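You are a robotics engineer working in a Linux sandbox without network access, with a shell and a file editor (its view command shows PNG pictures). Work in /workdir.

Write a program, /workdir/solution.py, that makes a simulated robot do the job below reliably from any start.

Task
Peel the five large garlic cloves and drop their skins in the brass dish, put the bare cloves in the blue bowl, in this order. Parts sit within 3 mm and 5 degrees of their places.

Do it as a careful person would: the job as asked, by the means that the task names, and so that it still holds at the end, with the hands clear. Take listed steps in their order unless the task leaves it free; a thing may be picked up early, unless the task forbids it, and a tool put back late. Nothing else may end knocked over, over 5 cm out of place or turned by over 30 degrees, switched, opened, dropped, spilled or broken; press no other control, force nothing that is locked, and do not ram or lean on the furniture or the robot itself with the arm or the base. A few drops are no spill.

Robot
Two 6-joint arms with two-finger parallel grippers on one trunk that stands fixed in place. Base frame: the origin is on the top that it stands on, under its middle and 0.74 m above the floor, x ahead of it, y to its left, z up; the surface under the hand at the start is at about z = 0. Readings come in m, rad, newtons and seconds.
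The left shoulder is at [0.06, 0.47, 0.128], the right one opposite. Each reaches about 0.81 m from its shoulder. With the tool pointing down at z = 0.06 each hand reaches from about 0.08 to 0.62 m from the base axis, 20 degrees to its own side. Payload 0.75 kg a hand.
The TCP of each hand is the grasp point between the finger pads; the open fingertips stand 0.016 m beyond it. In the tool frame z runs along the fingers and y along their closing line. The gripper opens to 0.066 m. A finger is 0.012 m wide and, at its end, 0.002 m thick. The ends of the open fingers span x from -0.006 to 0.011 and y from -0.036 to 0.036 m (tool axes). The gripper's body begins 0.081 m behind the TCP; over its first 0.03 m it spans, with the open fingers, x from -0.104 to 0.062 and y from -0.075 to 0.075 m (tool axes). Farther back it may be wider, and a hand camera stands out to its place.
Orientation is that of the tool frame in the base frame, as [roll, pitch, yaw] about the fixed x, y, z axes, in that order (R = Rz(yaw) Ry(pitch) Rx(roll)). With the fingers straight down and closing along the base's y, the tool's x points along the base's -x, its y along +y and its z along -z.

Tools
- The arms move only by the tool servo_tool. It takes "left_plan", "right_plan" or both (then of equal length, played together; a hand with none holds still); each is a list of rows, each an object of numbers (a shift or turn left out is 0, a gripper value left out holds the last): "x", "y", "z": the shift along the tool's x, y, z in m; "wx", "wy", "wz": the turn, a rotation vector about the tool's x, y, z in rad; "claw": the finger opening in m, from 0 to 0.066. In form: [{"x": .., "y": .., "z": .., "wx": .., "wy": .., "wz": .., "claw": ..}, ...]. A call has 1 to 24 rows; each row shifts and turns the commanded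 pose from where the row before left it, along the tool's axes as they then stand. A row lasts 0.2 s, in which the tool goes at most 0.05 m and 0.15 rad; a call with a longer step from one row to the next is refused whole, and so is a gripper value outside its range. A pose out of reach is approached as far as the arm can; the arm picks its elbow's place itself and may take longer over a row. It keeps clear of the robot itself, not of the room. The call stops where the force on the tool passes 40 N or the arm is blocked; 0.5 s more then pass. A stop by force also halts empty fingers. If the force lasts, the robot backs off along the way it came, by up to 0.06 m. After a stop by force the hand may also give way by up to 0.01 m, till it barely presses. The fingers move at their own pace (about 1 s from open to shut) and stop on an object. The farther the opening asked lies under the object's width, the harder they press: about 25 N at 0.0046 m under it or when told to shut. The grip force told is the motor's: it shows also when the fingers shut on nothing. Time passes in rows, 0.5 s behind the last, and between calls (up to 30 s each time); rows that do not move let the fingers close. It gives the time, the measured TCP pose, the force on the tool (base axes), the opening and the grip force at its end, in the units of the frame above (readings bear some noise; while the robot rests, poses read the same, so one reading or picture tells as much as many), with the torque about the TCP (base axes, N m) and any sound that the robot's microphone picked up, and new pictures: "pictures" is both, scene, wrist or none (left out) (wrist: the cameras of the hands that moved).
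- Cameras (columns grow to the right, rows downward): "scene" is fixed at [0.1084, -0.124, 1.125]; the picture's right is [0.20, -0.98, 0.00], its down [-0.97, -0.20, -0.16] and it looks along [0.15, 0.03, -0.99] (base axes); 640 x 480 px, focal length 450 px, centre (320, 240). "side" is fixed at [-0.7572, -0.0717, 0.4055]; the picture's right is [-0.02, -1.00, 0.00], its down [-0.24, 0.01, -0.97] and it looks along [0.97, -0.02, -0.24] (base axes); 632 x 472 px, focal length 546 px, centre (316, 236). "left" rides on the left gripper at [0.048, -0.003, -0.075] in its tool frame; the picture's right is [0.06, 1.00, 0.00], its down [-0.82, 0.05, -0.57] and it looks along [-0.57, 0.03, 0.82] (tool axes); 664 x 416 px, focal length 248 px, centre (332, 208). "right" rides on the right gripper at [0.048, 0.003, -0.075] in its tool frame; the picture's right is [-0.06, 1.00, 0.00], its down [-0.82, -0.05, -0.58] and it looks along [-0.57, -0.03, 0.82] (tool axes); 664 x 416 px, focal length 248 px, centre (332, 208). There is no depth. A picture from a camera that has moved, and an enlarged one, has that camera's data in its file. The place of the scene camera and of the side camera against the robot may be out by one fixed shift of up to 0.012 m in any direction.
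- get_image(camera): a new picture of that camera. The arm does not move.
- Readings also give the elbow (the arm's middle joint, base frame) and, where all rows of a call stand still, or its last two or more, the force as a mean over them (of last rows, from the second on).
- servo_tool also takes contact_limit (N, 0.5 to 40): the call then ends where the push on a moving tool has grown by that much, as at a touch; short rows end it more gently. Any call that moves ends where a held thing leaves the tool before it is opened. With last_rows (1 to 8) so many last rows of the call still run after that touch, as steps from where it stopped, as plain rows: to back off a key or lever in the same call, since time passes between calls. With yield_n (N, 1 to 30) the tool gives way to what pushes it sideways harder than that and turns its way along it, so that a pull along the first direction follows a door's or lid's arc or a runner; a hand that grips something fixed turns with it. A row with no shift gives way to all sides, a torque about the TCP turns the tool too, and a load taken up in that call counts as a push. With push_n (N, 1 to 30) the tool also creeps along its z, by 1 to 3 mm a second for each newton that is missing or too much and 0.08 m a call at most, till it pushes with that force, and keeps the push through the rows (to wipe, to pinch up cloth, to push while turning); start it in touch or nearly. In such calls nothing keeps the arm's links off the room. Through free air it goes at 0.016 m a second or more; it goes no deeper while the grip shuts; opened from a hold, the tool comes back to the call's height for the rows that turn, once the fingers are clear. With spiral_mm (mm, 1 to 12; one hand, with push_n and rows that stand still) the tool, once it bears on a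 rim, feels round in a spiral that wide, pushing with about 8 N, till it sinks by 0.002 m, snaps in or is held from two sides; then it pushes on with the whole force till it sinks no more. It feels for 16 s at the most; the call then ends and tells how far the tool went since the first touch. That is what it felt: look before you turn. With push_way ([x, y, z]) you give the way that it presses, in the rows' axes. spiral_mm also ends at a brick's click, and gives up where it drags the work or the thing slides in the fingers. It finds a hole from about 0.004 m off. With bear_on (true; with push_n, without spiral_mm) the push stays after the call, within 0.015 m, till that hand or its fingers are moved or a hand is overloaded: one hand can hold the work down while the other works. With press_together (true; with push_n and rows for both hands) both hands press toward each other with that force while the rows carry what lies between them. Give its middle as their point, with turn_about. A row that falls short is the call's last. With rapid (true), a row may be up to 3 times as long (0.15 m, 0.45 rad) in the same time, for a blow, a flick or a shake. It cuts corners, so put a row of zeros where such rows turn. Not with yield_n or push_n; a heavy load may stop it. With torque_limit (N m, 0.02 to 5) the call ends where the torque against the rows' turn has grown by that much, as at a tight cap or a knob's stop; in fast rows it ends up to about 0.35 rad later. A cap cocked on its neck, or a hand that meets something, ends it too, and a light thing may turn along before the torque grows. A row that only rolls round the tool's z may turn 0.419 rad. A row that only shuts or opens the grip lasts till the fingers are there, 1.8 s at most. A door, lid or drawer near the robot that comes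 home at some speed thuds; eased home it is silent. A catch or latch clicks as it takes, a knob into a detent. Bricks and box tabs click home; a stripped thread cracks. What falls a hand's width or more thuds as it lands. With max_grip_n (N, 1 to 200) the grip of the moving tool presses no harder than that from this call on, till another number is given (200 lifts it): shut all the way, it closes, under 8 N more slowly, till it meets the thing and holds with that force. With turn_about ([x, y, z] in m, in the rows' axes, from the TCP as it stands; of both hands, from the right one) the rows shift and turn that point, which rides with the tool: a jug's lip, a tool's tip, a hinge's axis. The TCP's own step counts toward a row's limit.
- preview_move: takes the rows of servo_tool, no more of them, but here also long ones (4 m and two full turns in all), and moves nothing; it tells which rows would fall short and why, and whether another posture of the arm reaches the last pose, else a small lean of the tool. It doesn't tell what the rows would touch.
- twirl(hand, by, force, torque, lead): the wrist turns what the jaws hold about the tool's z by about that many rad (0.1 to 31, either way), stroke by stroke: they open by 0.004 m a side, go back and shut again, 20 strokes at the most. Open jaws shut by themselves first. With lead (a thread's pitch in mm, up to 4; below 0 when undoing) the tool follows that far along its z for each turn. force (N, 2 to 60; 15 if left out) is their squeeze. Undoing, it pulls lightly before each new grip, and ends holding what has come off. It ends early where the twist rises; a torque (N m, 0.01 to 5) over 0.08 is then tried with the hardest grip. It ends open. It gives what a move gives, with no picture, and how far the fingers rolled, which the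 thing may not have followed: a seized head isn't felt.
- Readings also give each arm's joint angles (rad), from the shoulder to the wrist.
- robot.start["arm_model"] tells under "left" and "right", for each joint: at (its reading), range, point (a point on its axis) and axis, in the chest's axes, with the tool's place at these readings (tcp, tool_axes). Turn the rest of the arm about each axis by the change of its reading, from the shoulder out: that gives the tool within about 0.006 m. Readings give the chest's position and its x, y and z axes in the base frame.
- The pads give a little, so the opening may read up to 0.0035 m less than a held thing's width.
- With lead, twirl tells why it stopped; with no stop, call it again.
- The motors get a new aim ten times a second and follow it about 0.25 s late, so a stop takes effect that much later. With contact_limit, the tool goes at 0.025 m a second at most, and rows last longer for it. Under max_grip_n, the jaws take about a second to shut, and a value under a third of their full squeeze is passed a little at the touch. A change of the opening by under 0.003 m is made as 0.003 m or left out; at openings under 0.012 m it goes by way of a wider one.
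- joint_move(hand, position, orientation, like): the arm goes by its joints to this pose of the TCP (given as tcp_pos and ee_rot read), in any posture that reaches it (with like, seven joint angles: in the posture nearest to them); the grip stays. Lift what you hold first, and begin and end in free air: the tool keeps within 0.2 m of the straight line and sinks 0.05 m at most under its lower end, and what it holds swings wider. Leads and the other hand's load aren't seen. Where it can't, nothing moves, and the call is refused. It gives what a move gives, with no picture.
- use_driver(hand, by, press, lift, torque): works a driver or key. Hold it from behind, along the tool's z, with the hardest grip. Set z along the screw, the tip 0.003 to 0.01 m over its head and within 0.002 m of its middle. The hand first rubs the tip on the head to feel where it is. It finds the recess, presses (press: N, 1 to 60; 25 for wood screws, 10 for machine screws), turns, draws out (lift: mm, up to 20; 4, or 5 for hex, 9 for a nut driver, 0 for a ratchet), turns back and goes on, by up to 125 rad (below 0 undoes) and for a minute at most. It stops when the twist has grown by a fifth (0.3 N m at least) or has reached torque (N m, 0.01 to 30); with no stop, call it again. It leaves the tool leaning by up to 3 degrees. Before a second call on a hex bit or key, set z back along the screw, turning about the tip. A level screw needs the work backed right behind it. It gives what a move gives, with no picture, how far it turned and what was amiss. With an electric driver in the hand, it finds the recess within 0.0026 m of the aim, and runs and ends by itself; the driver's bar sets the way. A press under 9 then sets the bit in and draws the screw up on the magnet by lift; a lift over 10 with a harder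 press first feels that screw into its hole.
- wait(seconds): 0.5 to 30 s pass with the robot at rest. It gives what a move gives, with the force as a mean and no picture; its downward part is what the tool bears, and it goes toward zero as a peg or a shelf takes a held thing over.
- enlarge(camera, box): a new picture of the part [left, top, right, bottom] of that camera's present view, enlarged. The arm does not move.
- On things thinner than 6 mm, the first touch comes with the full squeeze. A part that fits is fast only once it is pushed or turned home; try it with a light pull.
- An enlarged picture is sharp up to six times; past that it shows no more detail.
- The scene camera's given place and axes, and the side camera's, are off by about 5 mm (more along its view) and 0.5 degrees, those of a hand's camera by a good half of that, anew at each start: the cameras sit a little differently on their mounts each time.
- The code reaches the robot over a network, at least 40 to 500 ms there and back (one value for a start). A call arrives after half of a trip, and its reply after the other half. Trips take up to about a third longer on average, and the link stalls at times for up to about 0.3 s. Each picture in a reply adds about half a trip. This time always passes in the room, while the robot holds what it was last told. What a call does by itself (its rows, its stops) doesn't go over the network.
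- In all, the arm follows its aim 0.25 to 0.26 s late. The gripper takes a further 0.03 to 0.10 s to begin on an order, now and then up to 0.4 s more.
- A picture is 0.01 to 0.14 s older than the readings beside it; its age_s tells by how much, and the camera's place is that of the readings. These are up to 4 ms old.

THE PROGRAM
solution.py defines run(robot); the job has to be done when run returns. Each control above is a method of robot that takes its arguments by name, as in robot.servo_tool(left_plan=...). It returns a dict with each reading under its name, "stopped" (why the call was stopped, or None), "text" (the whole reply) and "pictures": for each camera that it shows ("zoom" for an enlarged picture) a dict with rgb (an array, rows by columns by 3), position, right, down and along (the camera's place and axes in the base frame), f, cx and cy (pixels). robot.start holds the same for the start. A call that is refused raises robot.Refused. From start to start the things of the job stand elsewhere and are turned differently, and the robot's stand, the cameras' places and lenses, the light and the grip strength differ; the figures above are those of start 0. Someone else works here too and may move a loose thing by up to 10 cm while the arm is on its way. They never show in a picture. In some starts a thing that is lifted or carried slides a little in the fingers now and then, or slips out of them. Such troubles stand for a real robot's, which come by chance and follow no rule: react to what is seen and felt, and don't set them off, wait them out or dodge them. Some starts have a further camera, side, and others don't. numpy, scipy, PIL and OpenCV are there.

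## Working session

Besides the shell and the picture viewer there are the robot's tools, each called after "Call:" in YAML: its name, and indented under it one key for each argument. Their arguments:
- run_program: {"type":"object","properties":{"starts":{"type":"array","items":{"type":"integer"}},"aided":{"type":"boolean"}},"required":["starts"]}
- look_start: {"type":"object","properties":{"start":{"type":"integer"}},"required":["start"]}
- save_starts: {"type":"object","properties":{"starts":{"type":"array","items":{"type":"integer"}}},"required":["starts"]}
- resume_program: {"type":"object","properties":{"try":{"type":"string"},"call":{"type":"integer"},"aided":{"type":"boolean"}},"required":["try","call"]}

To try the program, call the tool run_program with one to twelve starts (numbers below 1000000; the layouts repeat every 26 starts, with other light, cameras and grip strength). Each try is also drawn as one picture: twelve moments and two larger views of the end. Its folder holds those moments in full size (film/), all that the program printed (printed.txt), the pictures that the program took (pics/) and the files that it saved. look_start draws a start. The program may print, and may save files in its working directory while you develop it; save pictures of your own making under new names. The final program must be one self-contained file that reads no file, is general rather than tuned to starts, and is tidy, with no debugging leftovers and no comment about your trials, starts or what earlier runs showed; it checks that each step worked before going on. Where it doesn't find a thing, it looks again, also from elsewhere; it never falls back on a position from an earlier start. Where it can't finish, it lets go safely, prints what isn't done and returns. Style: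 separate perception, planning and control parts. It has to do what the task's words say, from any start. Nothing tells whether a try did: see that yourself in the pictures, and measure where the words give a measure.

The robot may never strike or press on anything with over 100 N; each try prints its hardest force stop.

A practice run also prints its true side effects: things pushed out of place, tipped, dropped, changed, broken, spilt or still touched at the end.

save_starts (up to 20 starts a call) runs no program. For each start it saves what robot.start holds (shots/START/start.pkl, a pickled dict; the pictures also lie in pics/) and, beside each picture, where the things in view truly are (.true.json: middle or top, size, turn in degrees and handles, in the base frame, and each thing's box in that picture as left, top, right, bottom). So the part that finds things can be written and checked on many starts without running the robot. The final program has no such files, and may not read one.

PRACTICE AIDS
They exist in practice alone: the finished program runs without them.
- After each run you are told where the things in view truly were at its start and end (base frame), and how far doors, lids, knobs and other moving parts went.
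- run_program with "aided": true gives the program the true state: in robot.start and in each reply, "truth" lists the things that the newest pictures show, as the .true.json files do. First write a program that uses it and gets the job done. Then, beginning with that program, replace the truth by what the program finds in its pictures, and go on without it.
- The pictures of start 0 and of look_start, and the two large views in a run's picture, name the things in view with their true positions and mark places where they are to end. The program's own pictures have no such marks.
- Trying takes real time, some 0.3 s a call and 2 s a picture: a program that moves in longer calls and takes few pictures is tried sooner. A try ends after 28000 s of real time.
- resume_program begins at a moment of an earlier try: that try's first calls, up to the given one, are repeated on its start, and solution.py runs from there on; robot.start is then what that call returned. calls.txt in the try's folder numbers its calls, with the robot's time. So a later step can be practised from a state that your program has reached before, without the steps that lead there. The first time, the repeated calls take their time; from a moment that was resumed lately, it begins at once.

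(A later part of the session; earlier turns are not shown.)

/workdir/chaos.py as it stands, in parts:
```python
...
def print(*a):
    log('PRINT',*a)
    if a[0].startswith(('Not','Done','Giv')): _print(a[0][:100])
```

Call:
run_program:
  starts: [80624,140711,200772,260859,320946,381033,441121,501208,561296,621383,681470,741557]

```text
start 80624: the program ran to its end; ended at 613 s after 483 calls; force stops 0; side effects: none; picture: runs/027_start80624/film.png
truly, at the start (base frame, m): large clove skin middle [0.136, 0.166, 0.01], turned -85.0 degrees; large clove skin middle [0.207, 0.131, 0.01], turned 0.0 degrees; large clove skin middle [0.256, 0.185, 0.01], turned 52.0 degrees; large clove skin middle [0.223, 0.256, 0.01], turned 139.0 degrees; large clove skin middle [0.147, 0.242, 0.01], turned -153.0 degrees; large garlic clove middle [0.152, 0.169, 0.012], turned -85.0 degrees; large garlic clove middle [0.206, 0.147, 0.012], turned 0.0 degrees; large garlic clove middle [0.243, 0.194, 0.012], turned 52.0 degrees; large garlic clove middle [0.213, 0.243, 0.012], turned 139.0 degrees; large garlic clove middle [0.156, 0.229, 0.012], turned -153.0 degrees; steel plate middle [0.194, 0.196, 0.007], turned -68.0 degrees; brass dish middle [0.12, -0.24, 0.021], turned -90.0 degrees
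truly, at the end (base frame, m): large clove skin middle [0.124, -0.249, 0.009], turned 21.0 degrees; large clove skin middle [0.159, -0.241, 0.009], turned 38.0 degrees; large clove skin middle [0.134, -0.216, 0.01], turned 52.0 degrees; large clove skin middle [0.097, -0.246, 0.009], turned 27.0 degrees; large clove skin middle [0.125, -0.27, 0.01], turned 51.0 degrees; large garlic clove middle [0.242, -0.04, 0.015], turned -45.0 degrees; large garlic clove middle [0.247, -0.02, 0.015], turned -165.0 degrees; large garlic clove middle [0.211, -0.042, 0.015], turned -67.0 degrees; large garlic clove middle [0.24, -0.067, 0.015], turned -20.0 degrees; large garlic clove middle [0.222, -0.073, 0.014], turned 16.0 degrees; steel plate middle [0.194, 0.196, 0.007], turned -68.0 degrees; brass dish middle [0.12, -0.24, 0.021], turned -90.0 degrees
Done: 5 of 5 skins are made out in the brass dish.
Done: 5 of 5 bare cloves are made out in the blue bowl.

start 140711: the program ran to its end; ended at 804 s after 475 calls; force stops 0; side effects: none; picture: runs/027_start140711/film.png
truly, at the start (base frame, m): large clove skin middle [0.002, 0.21, 0.01], turned -87.0 degrees; large clove skin middle [0.071, 0.171, 0.01], turned -3.0 degrees; large clove skin middle [0.122, 0.224, 0.01], turned 50.0 degrees; large clove skin middle [0.091, 0.295, 0.01], turned 137.0 degrees; large clove skin middle [0.016, 0.285, 0.01], turned -155.0 degrees; large garlic clove middle [0.017, 0.212, 0.012], turned -87.0 degrees; large garlic clove middle [0.071, 0.187, 0.012], turned -3.0 degrees; large garlic clove middle [0.11, 0.233, 0.012], turned 50.0 degrees; large garlic clove middle [0.082, 0.283, 0.012], turned 137.0 degrees; large garlic clove middle [0.023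, 0.271, 0.012], turned -155.0 degrees; steel plate middle [0.06, 0.237, 0.007], turned -70.0 degrees
truly, at the end (base frame, m): large clove skin middle [0.055, -0.198, 0.012], turned 64.0 degrees; large clove skin middle [0.058, -0.184, 0.01], turned 0.0 degrees; large clove skin middle [0.084, -0.196, 0.009], turned 58.0 degrees; large clove skin middle [0.053, -0.212, 0.023], turned -166.0 degrees; large clove skin middle [0.089, -0.177, 0.023], turned 53.0 degrees; large garlic clove middle [0.185, 0.023, 0.014], turned 5.0 degrees; large garlic clove middle [0.216, -0.031, 0.014], turned -16.0 degrees; large garlic clove middle [0.17, -0.007, 0.014], turned -115.0 degrees; large garlic clove middle [0.227, 0.01, 0.014], turned -38.0 degrees; large garlic clove middle [0.199, 0.007, 0.015], turned -1.0 degrees; steel plate middle [0.061, 0.237, 0.007], turned -70.0 degrees; brass dish middle [0.07, -0.19, 0.021], turned -90.0 degrees
Trying again: the bare clove was lost from sight
Done: 5 of 5 skins are made out in the brass dish.
Done: 5 of 5 bare cloves are made out in the blue bowl.

start 200772: the program ran to its end; ended at 797 s after 508 calls; force stops 0; side effects: none; picture: runs/027_start200772/film.png
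truly, at the start (base frame, m): large clove skin middle [0.067, 0.191, 0.01], turned -113.0 degrees; large clove skin middle [0.113, 0.126, 0.01], turned -28.0 degrees; large clove skin middle [0.181, 0.151, 0.01], turned 24.0 degrees; large clove skin middle [0.185, 0.229, 0.01], turned 111.0 degrees; large clove skin middle [0.112, 0.253, 0.01], turned 179.0 degrees; large garlic clove middle [0.082, 0.186, 0.012], turned -113.0 degrees; large garlic clove middle [0.119, 0.141, 0.012], turned -28.0 degrees; large garlic clove middle [0.174, 0.165, 0.012], turned 24.0 degrees; large garlic clove middle [0.171, 0.222, 0.012], turned 111.0 degrees; large garlic clove middle [0.113, 0.237, 0.012], turned 179.0 degrees; steel plate middle [0.132, 0.19, 0.007], turned -96.0 degrees; brass dish middle [0.12, -0.24, 0.021], turned -90.0 degrees
truly, at the end (base frame, m): large clove skin middle [0.142, -0.239, 0.018], turned -175.0 degrees; large clove skin middle [0.117, -0.227, 0.02], turned 39.0 degrees; large clove skin middle [0.126, -0.259, 0.01], turned 21.0 degrees; large clove skin middle [0.155, -0.231, 0.009], turned 34.0 degrees; large clove skin middle [0.098, -0.248, 0.01], turned 21.0 degrees; large garlic clove middle [0.267, -0.035, 0.015], turned 83.0 degrees; large garlic clove middle [0.278, -0.081, 0.016], turned 0.0 degrees; large garlic clove middle [0.264, -0.074, 0.014], turned -16.0 degrees; large garlic clove middle [0.235, -0.04, 0.015], turned -68.0 degrees; large garlic clove middle [0.236, -0.071, 0.015], turned -6.0 degrees; brass dish middle [0.12, -0.24, 0.021], turned -90.0 degrees; steel plate middle [0.132, 0.19, 0.007], turned -96.0 degrees
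Done: 5 of 5 skins are made out in the brass dish.
Done: 5 of 5 bare cloves are made out in the blue bowl.

start 260859: the program ran to its end; ended at 656 s after 468 calls; force stops 0; side effects: none; picture: runs/027_start260859/film.png
truly, at the start (base frame, m): large clove skin middle [0.021, 0.163, 0.01], turned -109.0 degrees; large clove skin middle [0.071, 0.101, 0.01], turned -24.0 degrees; large clove skin middle [0.138, 0.131, 0.01], turned 28.0 degrees; large clove skin middle [0.136, 0.209, 0.01], turned 116.0 degrees; large clove skin middle [0.061, 0.227, 0.01], turned -177.0 degrees; large garlic clove middle [0.036, 0.159, 0.012], turned -109.0 degrees; large garlic clove middle [0.077, 0.116, 0.012], turned -24.0 degrees; large garlic clove middle [0.13, 0.144, 0.012], turned 28.0 degrees; large garlic clove middle [0.122, 0.202, 0.012], turned 115.0 degrees; large garlic clove middle [0.064, 0.212, 0.012], turned -177.0 degrees; steel plate middle [0.086, 0.167, 0.007], turned -91.0 degrees; brass dish middle [0.12, -0.24, 0.021], turned -90.0 degrees
truly, at the end (base frame, m): large clove skin middle [0.111, -0.257, 0.01], turned 18.0 degrees; large clove skin middle [0.131, -0.223, 0.01], turned 69.0 degrees; large clove skin middle [0.139, -0.254, 0.009], turned 34.0 degrees; large clove skin middle [0.09, -0.228, 0.023], turned 53.0 degrees; large clove skin middle [0.15, -0.243, 0.024], turned 17.0 degrees; large garlic clove middle [0.213, -0.038, 0.015], turned -3.0 degrees; large garlic clove middle [0.226, -0.056, 0.015], turned -30.0 degrees; large garlic clove middle [0.23, -0.018, 0.015], turned 33.0 degrees; large garlic clove middle [0.239, -0.069, 0.015], turned -6.0 degrees; large garlic clove middle [0.252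, -0.036, 0.015], turned 24.0 degrees; brass dish middle [0.12, -0.24, 0.021], turned -90.0 degrees
Done: 5 of 5 skins are made out in the brass dish.
Done: 5 of 5 bare cloves are made out in the blue bowl.

start 320946: the program ran to its end; ended at 608 s after 491 calls; force stops 0; side effects: none; picture: runs/027_start320946/film.png
truly, at the start (base frame, m): large clove skin middle [0.133, 0.187, 0.01], turned -111.0 degrees; large clove skin middle [0.182, 0.124, 0.01], turned -26.0 degrees; large clove skin middle [0.249, 0.152, 0.01], turned 26.0 degrees; large clove skin middle [0.249, 0.23, 0.01], turned 114.0 degrees; large clove skin middle [0.176, 0.25, 0.01], turned -178.0 degrees; large garlic clove middle [0.148, 0.182, 0.012], turned -111.0 degrees; large garlic clove middle [0.187, 0.139, 0.012], turned -26.0 degrees; large garlic clove middle [0.241, 0.165, 0.012], turned 26.0 degrees; large garlic clove middle [0.236, 0.222, 0.012], turned 114.0 degrees; large garlic clove middle [0.177, 0.235, 0.012], turned -178.0 degrees; steel plate middle [0.198, 0.189, 0.007], turned -93.0 degrees; brass dish middle [0.12, -0.24, 0.021], turned -90.0 degrees
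truly, at the end (base frame, m): large clove skin middle [0.132, -0.216, 0.023], turned 71.0 degrees; large clove skin middle [0.123, -0.242, 0.009], turned 111.0 degrees; large clove skin middle [0.106, -0.227, 0.023], turned 73.0 degrees; large clove skin middle [0.13, -0.279, 0.01], turned -105.0 degrees; large clove skin middle [0.154, -0.256, 0.01], turned -68.0 degrees; large garlic clove middle [0.208, -0.065, 0.015], turned -3.0 degrees; large garlic clove middle [0.228, -0.025, 0.015], turned -37.0 degrees; large garlic clove middle [0.257, -0.01, 0.015], turned 84.0 degrees; large garlic clove middle [0.257, -0.047, 0.014], turned -35.0 degrees; large garlic clove middle [0.233, -0.05, 0.014], turned -13.0 degrees; steel plate middle [0.198, 0.19, 0.007], turned -93.0 degrees; brass dish middle [0.12, -0.24, 0.021], turned -90.0 degrees
Done: 5 of 5 skins are made out in the brass dish.
Done: 5 of 5 bare cloves are made out in the blue bowl.

start 381033: the program ran to its end; ended at 781 s after 490 calls; force stops 0; side effects: none; picture: runs/027_start381033/film.png
truly, at the start (base frame, m): large clove skin middle [0.17, 0.221, 0.01], turned -133.0 degrees; large clove skin middle [0.192, 0.145, 0.01], turned -48.0 degrees; large clove skin middle [0.265, 0.145, 0.01], turned 4.0 degrees; large clove skin middle [0.294, 0.217, 0.01], turned 91.0 degrees; large clove skin middle [0.234, 0.264, 0.01], turned 159.0 degrees; large garlic clove middle [0.183, 0.212, 0.012], turned -133.0 degrees; large garlic clove middle [0.203, 0.156, 0.012], turned -48.0 degrees; large garlic clove middle [0.262, 0.16, 0.012], turned 4.0 degrees; large garlic clove middle [0.279, 0.215, 0.012], turned 91.0 degrees; large garlic clove middle [0.23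, 0.249, 0.012], turned 159.0 degrees; steel plate middle [0.231, 0.199, 0.007], turned -116.0 degrees; brass dish middle [0.12, -0.24, 0.021], turned -90.0 degrees
truly, at the end (base frame, m): large clove skin middle [0.108, -0.239, 0.023], turned 140.0 degrees; large clove skin middle [0.132, -0.232, 0.023], turned 37.0 degrees; large clove skin middle [0.141, -0.259, 0.023], turned 48.0 degrees; large clove skin middle [0.134, -0.269, 0.01], turned 54.0 degrees; large clove skin middle [0.12, -0.209, 0.023], turned 103.0 degrees; large garlic clove middle [0.215, -0.068, 0.014], turned 52.0 degrees; large garlic clove middle [0.248, -0.031, 0.015], turned -21.0 degrees; large garlic clove middle [0.215, -0.019, 0.014], turned -47.0 degrees; large garlic clove middle [0.228, -0.045, 0.015], turned -4.0 degrees; large garlic clove middle [0.256, -0.056, 0.015], turned -7.0 degrees; steel plate middle [0.231, 0.198, 0.007], turned -115.0 degrees; brass dish middle [0.12, -0.24, 0.021], turned -90.0 degrees
Done: 5 of 5 skins are made out in the brass dish.
Done: 5 of 5 bare cloves are made out in the blue bowl.

start 441121: the program ran to its end; ended at 704 s after 462 calls; force stops 0; side effects: none; picture: runs/027_start441121/film.png
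truly, at the start (base frame, m): large clove skin middle [0.041, 0.203, 0.01], turned -121.0 degrees; large clove skin middle [0.078, 0.133, 0.01], turned -37.0 degrees; large clove skin middle [0.149, 0.148, 0.01], turned 16.0 degrees; large clove skin middle [0.164, 0.224, 0.01], turned 103.0 degrees; large clove skin middle [0.095, 0.258, 0.01], turned 171.0 degrees; large garlic clove middle [0.055, 0.196, 0.012], turned -121.0 degrees; large garlic clove middle [0.086, 0.146, 0.012], turned -37.0 degrees; large garlic clove middle [0.144, 0.162, 0.012], turned 16.0 degrees; large garlic clove middle [0.149, 0.22, 0.012], turned 103.0 degrees; large garlic clove middle [0.094, 0.242, 0.012], turned 171.0 degrees; brass dish middle [0.12, -0.24, 0.021], turned -90.0 degrees; steel plate middle [0.106, 0.193, 0.007], turned -104.0 degrees
truly, at the end (base frame, m): large clove skin middle [0.136, -0.214, 0.009], turned 64.0 degrees; large clove skin middle [0.116, -0.246, 0.009], turned 43.0 degrees; large clove skin middle [0.141, -0.24, 0.009], turned 74.0 degrees; large clove skin middle [0.134, -0.266, 0.01], turned 90.0 degrees; large clove skin middle [0.092, -0.243, 0.01], turned 36.0 degrees; large garlic clove middle [0.224, -0.051, 0.014], turned 46.0 degrees; large garlic clove middle [0.268, -0.038, 0.015], turned -36.0 degrees; large garlic clove middle [0.269, -0.073, 0.014], turned -16.0 degrees; large garlic clove middle [0.235, -0.02, 0.015], turned -85.0 degrees; large garlic clove middle [0.241, -0.049, 0.014], turned -10.0 degrees; brass dish middle [0.12, -0.24, 0.021], turned -90.0 degrees; steel plate middle [0.106, 0.194, 0.007], turned -104.0 degrees
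Done: 5 of 5 skins are made out in the brass dish.
Done: 5 of 5 bare cloves are made out in the blue bowl.

start 501208: the program ran to its end; ended at 666 s after 470 calls; force stops 0; side effects: none; picture: runs/027_start501208/film.png
truly, at the start (base frame, m): large clove skin middle [0.119, 0.221, 0.01], turned -83.0 degrees; large clove skin middle [0.191, 0.188, 0.01], turned 2.0 degrees; large clove skin middle [0.238, 0.244, 0.01], turned 54.0 degrees; large clove skin middle [0.202, 0.313, 0.01], turned 141.0 degrees; large clove skin middle [0.127, 0.297, 0.01], turned -151.0 degrees; large garlic clove middle [0.134, 0.224, 0.012], turned -83.0 degrees; large garlic clove middle [0.19, 0.203, 0.012], turned 2.0 degrees; large garlic clove middle [0.225, 0.252, 0.012], turned 54.0 degrees; large garlic clove middle [0.194, 0.3, 0.012], turned 141.0 degrees; large garlic clove middle [0.136, 0.284, 0.012], turned -151.0 degrees; steel plate middle [0.176, 0.252, 0.007], turned -66.0 degrees; peeling bowl middle [0.19, 0.0, 0.04], turned -90.0 degrees
truly, at the end (base frame, m): large clove skin middle [0.031, -0.197, 0.023], turned 90.0 degrees; large clove skin middle [0.088, -0.175, 0.023], turned 60.0 degrees; large clove skin middle [0.076, -0.212, 0.023], turned 149.0 degrees; large clove skin middle [0.06, -0.18, 0.023], turned 62.0 degrees; large clove skin middle [0.053, -0.203, 0.023], turned 60.0 degrees; large garlic clove middle [0.216, -0.016, 0.014], turned 17.0 degrees; large garlic clove middle [0.186, -0.03, 0.015], turned -35.0 degrees; large garlic clove middle [0.191, 0.05, 0.018], turned 5.0 degrees; large garlic clove middle [0.178, -0.003, 0.014], turned -8.0 degrees; large garlic clove middle [0.191, 0.023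, 0.015], turned -73.0 degrees; steel plate middle [0.176, 0.252, 0.007], turned -66.0 degrees; brass dish middle [0.07, -0.19, 0.021], turned -90.0 degrees
Done: 5 of 5 skins are made out in the brass dish.
Done: 5 of 5 bare cloves are made out in the blue bowl.

start 561296: the program ran to its end; ended at 703 s after 476 calls; force stops 0; side effects: none; picture: runs/027_start561296/film.png
truly, at the start (base frame, m): large clove skin middle [0.125, 0.21, 0.01], turned -129.0 degrees; large clove skin middle [0.152, 0.135, 0.01], turned -44.0 degrees; large clove skin middle [0.224, 0.141, 0.01], turned 9.0 degrees; large clove skin middle [0.249, 0.215, 0.01], turned 96.0 degrees; large clove skin middle [0.185, 0.257, 0.01], turned 164.0 degrees; large garlic clove middle [0.138, 0.201, 0.012], turned -129.0 degrees; large garlic clove middle [0.161, 0.148, 0.012], turned -44.0 degrees; large garlic clove middle [0.221, 0.156, 0.012], turned 8.0 degrees; large garlic clove middle [0.233, 0.212, 0.012], turned 96.0 degrees; large garlic clove middle [0.182, 0.242, 0.012], turned 164.0 degrees; steel plate middle [0.187, 0.192, 0.007], turned -111.0 degrees; brass dish middle [0.12, -0.24, 0.021], turned -90.0 degrees
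truly, at the end (base frame, m): large clove skin middle [0.101, -0.262, 0.023], turned 177.0 degrees; large clove skin middle [0.088, -0.227, 0.023], turned 54.0 degrees; large clove skin middle [0.132, -0.253, 0.009], turned 24.0 degrees; large clove skin middle [0.123, -0.222, 0.009], turned 76.0 degrees; large clove skin middle [0.132, -0.211, 0.023], turned 91.0 degrees; large garlic clove middle [0.223, -0.033, 0.016], turned 13.0 degrees; large garlic clove middle [0.266, -0.052, 0.015], turned 48.0 degrees; large garlic clove middle [0.239, -0.046, 0.015], turned -1.0 degrees; large garlic clove middle [0.273, -0.033, 0.015], turned -118.0 degrees; large garlic clove middle [0.214, -0.055, 0.014], turned 49.0 degrees; steel plate middle [0.187, 0.192, 0.007], turned -111.0 degrees; brass dish middle [0.12, -0.24, 0.021], turned -90.0 degrees
Done: 5 of 5 skins are made out in the brass dish.
Done: 5 of 5 bare cloves are made out in the blue bowl.

start 621383: the program ran to its end; ended at 783 s after 453 calls; force stops 0; side effects: none; picture: runs/027_start621383/film.png
truly, at the start (base frame, m): large clove skin middle [0.049, 0.18, 0.01], turned -95.0 degrees; large clove skin middle [0.113, 0.132, 0.01], turned -10.0 degrees; large clove skin middle [0.171, 0.178, 0.01], turned 42.0 degrees; large clove skin middle [0.149, 0.253, 0.01], turned 129.0 degrees; large clove skin middle [0.073, 0.252, 0.01], turned -163.0 degrees; large garlic clove middle [0.065, 0.18, 0.012], turned -95.0 degrees; large garlic clove middle [0.115, 0.148, 0.012], turned -10.0 degrees; large garlic clove middle [0.159, 0.188, 0.012], turned 42.0 degrees; large garlic clove middle [0.138, 0.242, 0.012], turned 129.0 degrees; large garlic clove middle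 [0.079, 0.238, 0.012], turned -163.0 degrees; brass dish middle [0.12, -0.24, 0.021], turned -90.0 degrees
truly, at the end (base frame, m): large clove skin middle [0.121, -0.275, 0.011], turned -9.0 degrees; large clove skin middle [0.141, -0.222, 0.023], turned 33.0 degrees; large clove skin middle [0.123, -0.222, 0.009], turned 42.0 degrees; large clove skin middle [0.133, -0.251, 0.009], turned 49.0 degrees; large clove skin middle [0.106, -0.258, 0.009], turned 39.0 degrees; large garlic clove middle [0.238, -0.044, 0.015], turned -6.0 degrees; large garlic clove middle [0.254, -0.025, 0.02], turned -55.0 degrees; large garlic clove middle [0.267, -0.047, 0.017], turned -36.0 degrees; large garlic clove middle [0.221, -0.055, 0.014], turned 52.0 degrees; large garlic clove middle [0.262, -0.078, 0.014], turned -9.0 degrees; brass dish middle [0.12, -0.24, 0.021], turned -90.0 degrees; steel plate middle [0.111, 0.2, 0.007], turned -77.0 degrees
Done: 5 of 5 skins are made out in the brass dish.
Done: 5 of 5 bare cloves are made out in the blue bowl.

start 681470: the program ran to its end; ended at 692 s after 485 calls; force stops 0; side effects: none; picture: runs/027_start681470/film.png
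truly, at the start (base frame, m): large clove skin middle [0.155, 0.157, 0.01], turned -82.0 degrees; large clove skin middle [0.228, 0.126, 0.01], turned 3.0 degrees; large clove skin middle [0.273, 0.183, 0.01], turned 56.0 degrees; large clove skin middle [0.236, 0.251, 0.01], turned 143.0 degrees; large clove skin middle [0.161, 0.233, 0.01], turned -149.0 degrees; large garlic clove middle [0.17, 0.16, 0.012], turned -82.0 degrees; large garlic clove middle [0.226, 0.141, 0.012], turned 3.0 degrees; large garlic clove middle [0.26, 0.19, 0.012], turned 56.0 degrees; large garlic clove middle [0.227, 0.238, 0.012], turned 143.0 degrees; large garlic clove middle [0.17, 0.22, 0.012], turned -149.0 degrees; steel plate middle [0.21, 0.19, 0.007], turned -64.0 degrees; brass dish middle [0.12, -0.24, 0.021], turned -90.0 degrees
truly, at the end (base frame, m): large clove skin middle [0.099, -0.255, 0.023], turned 108.0 degrees; large clove skin middle [0.107, -0.222, 0.023], turned 43.0 degrees; large clove skin middle [0.133, -0.272, 0.009], turned 3.0 degrees; large clove skin middle [0.145, -0.241, 0.009], turned 19.0 degrees; large clove skin middle [0.16, -0.22, 0.01], turned 39.0 degrees; large garlic clove middle [0.244, -0.051, 0.015], turned 41.0 degrees; large garlic clove middle [0.241, -0.024, 0.016], turned -57.0 degrees; large garlic clove middle [0.249, -0.077, 0.014], turned -94.0 degrees; large garlic clove middle [0.266, -0.05, 0.015], turned -31.0 degrees; large garlic clove middle [0.222, -0.049, 0.015], turned -30.0 degrees; steel plate middle [0.211, 0.19, 0.007], turned -64.0 degrees; brass dish middle [0.12, -0.24, 0.021], turned -90.0 degrees
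Done: 5 of 5 skins are made out in the brass dish.
Done: 5 of 5 bare cloves are made out in the blue bowl.

start 741557: the program ran to its end; ended at 768 s after 498 calls; force stops 0; side effects: none; picture: runs/027_start741557/film.png
truly, at the start (base frame, m): large clove skin middle [0.083, 0.173, 0.01], turned -104.0 degrees; large clove skin middle [0.139, 0.117, 0.01], turned -19.0 degrees; large clove skin middle [0.203, 0.153, 0.01], turned 34.0 degrees; large clove skin middle [0.193, 0.23, 0.01], turned 121.0 degrees; large clove skin middle [0.117, 0.241, 0.01], turned -171.0 degrees; large garlic clove middle [0.099, 0.171, 0.012], turned -104.0 degrees; large garlic clove middle [0.143, 0.132, 0.012], turned -19.0 degrees; large garlic clove middle [0.193, 0.165, 0.012], turned 34.0 degrees; large garlic clove middle [0.18, 0.221, 0.012], turned 121.0 degrees; large garlic clove middle [0.121, 0.226, 0.012], turned -171.0 degrees; brass dish middle [0.12, -0.24, 0.021], turned -90.0 degrees; steel plate middle [0.147, 0.183, 0.007], turned -86.0 degrees
truly, at the end (base frame, m): large clove skin middle [0.106, -0.241, 0.009], turned 55.0 degrees; large clove skin middle [0.101, -0.212, 0.023], turned 65.0 degrees; large clove skin middle [0.13, -0.251, 0.009], turned 38.0 degrees; large clove skin middle [0.142, -0.221, 0.009], turned 41.0 degrees; large clove skin middle [0.151, -0.258, 0.009], turned 25.0 degrees; large garlic clove middle [0.234, -0.055, 0.014], turned -58.0 degrees; large garlic clove middle [0.218, -0.034, 0.015], turned 156.0 degrees; large garlic clove middle [0.257, -0.084, 0.014], turned -44.0 degrees; large garlic clove middle [0.263, -0.034, 0.02], turned -121.0 degrees; large garlic clove middle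 [0.24, -0.031, 0.015], turned -44.0 degrees; brass dish middle [0.12, -0.24, 0.021], turned -90.0 degrees; steel plate middle [0.147, 0.183, 0.007], turned -86.0 degrees
Done: 5 of 5 skins are made out in the brass dish.
Done: 5 of 5 bare cloves are made out in the blue bowl.
```

```bash
cd /workdir && cmp solution.py w/final_v7.py && echo "final in place" && python - <<'EOF'
import glob,cv2,numpy as np
tiles=[]
for d in sorted(glob.glob('runs/027_*')):
    f=sorted(glob.glob(d+'/pics/*_scene.png'))[-1]; n=f.split('/')[-1]
    z=[g for g in sorted(glob.glob(d+'/pics/*_zoom.png')) if g.split('/')[-1]>n][:3]
    ims=[cv2.imread(g)[40:440,120:520] for g in z[1:3]]
    t=cv2.resize(np.hstack(ims),(440,220),interpolation=cv2.INTER_AREA); cv2.putText(t,d[14:],(4,16),0,0.55,(0,255,0),2); tiles.append(t)
cv2.imwrite('w/b.png',np.vstack([np.hstack(tiles[i:i+3]) for i in range(0,12,3)]))
# an undisturbed run has 11 overhead surveys: 5 peels, 5 transfers, 1 last look
print({d[14:]:len(glob.glob(d+'/pics/*_scene.png')) for d in sorted(glob.glob('runs/02[57]_*'))})
EOF
```

```text
final in place
{'18212': 12, '21775': 12, '25338': 12, '28901': 12, '32464': 12, '36027': 16, '39590': 12, '43153': 12, '46716': 12, '50279': 12, '53842': 12, '57405': 12, '140711': 13, '200772': 12, '260859': 12, '320946': 12, '381033': 12, '441121': 12, '501208': 12, '561296': 12, '621383': 12, '681470': 12, '741557': 12, '80624': 12}
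```

View /workdir/w/b.png

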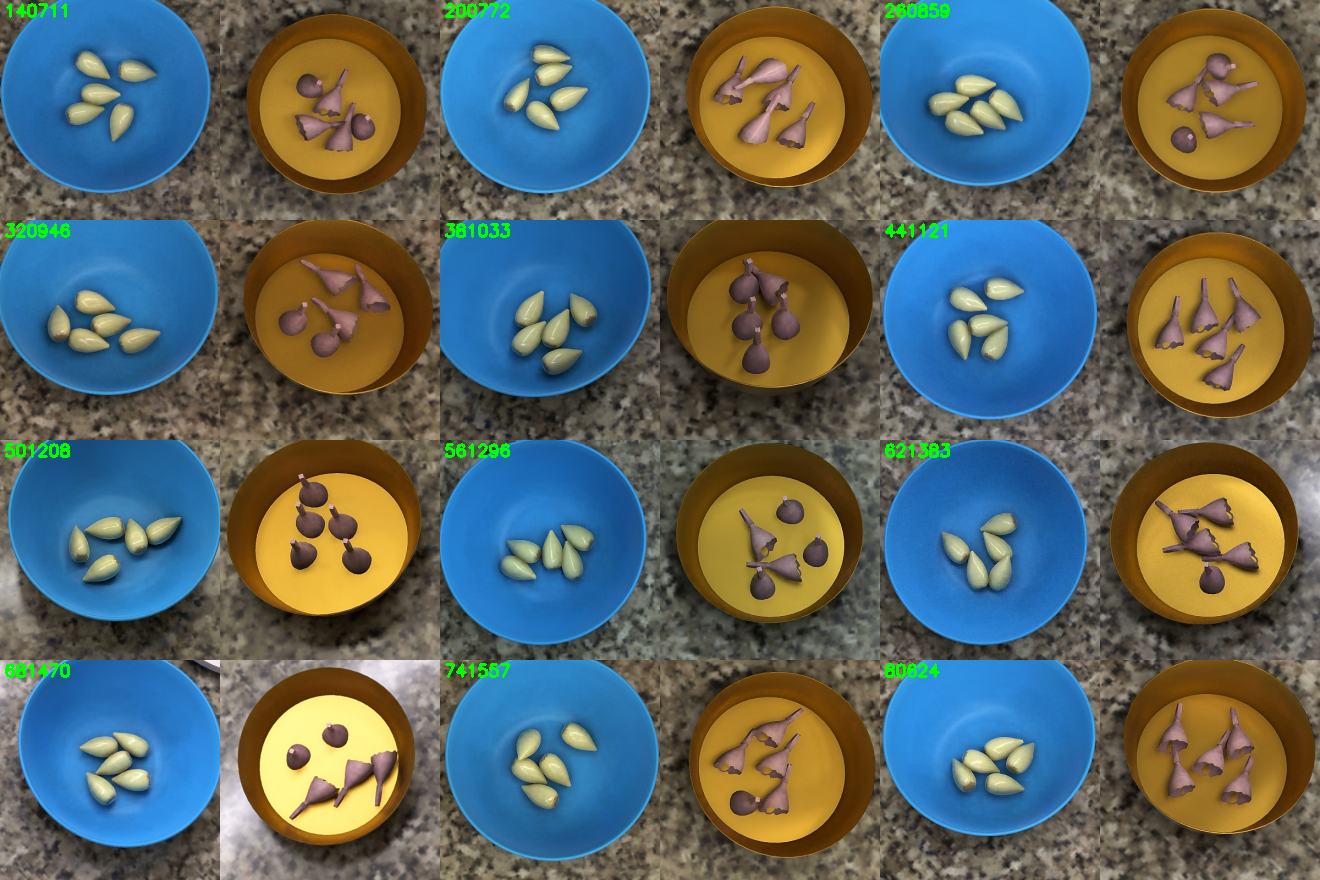

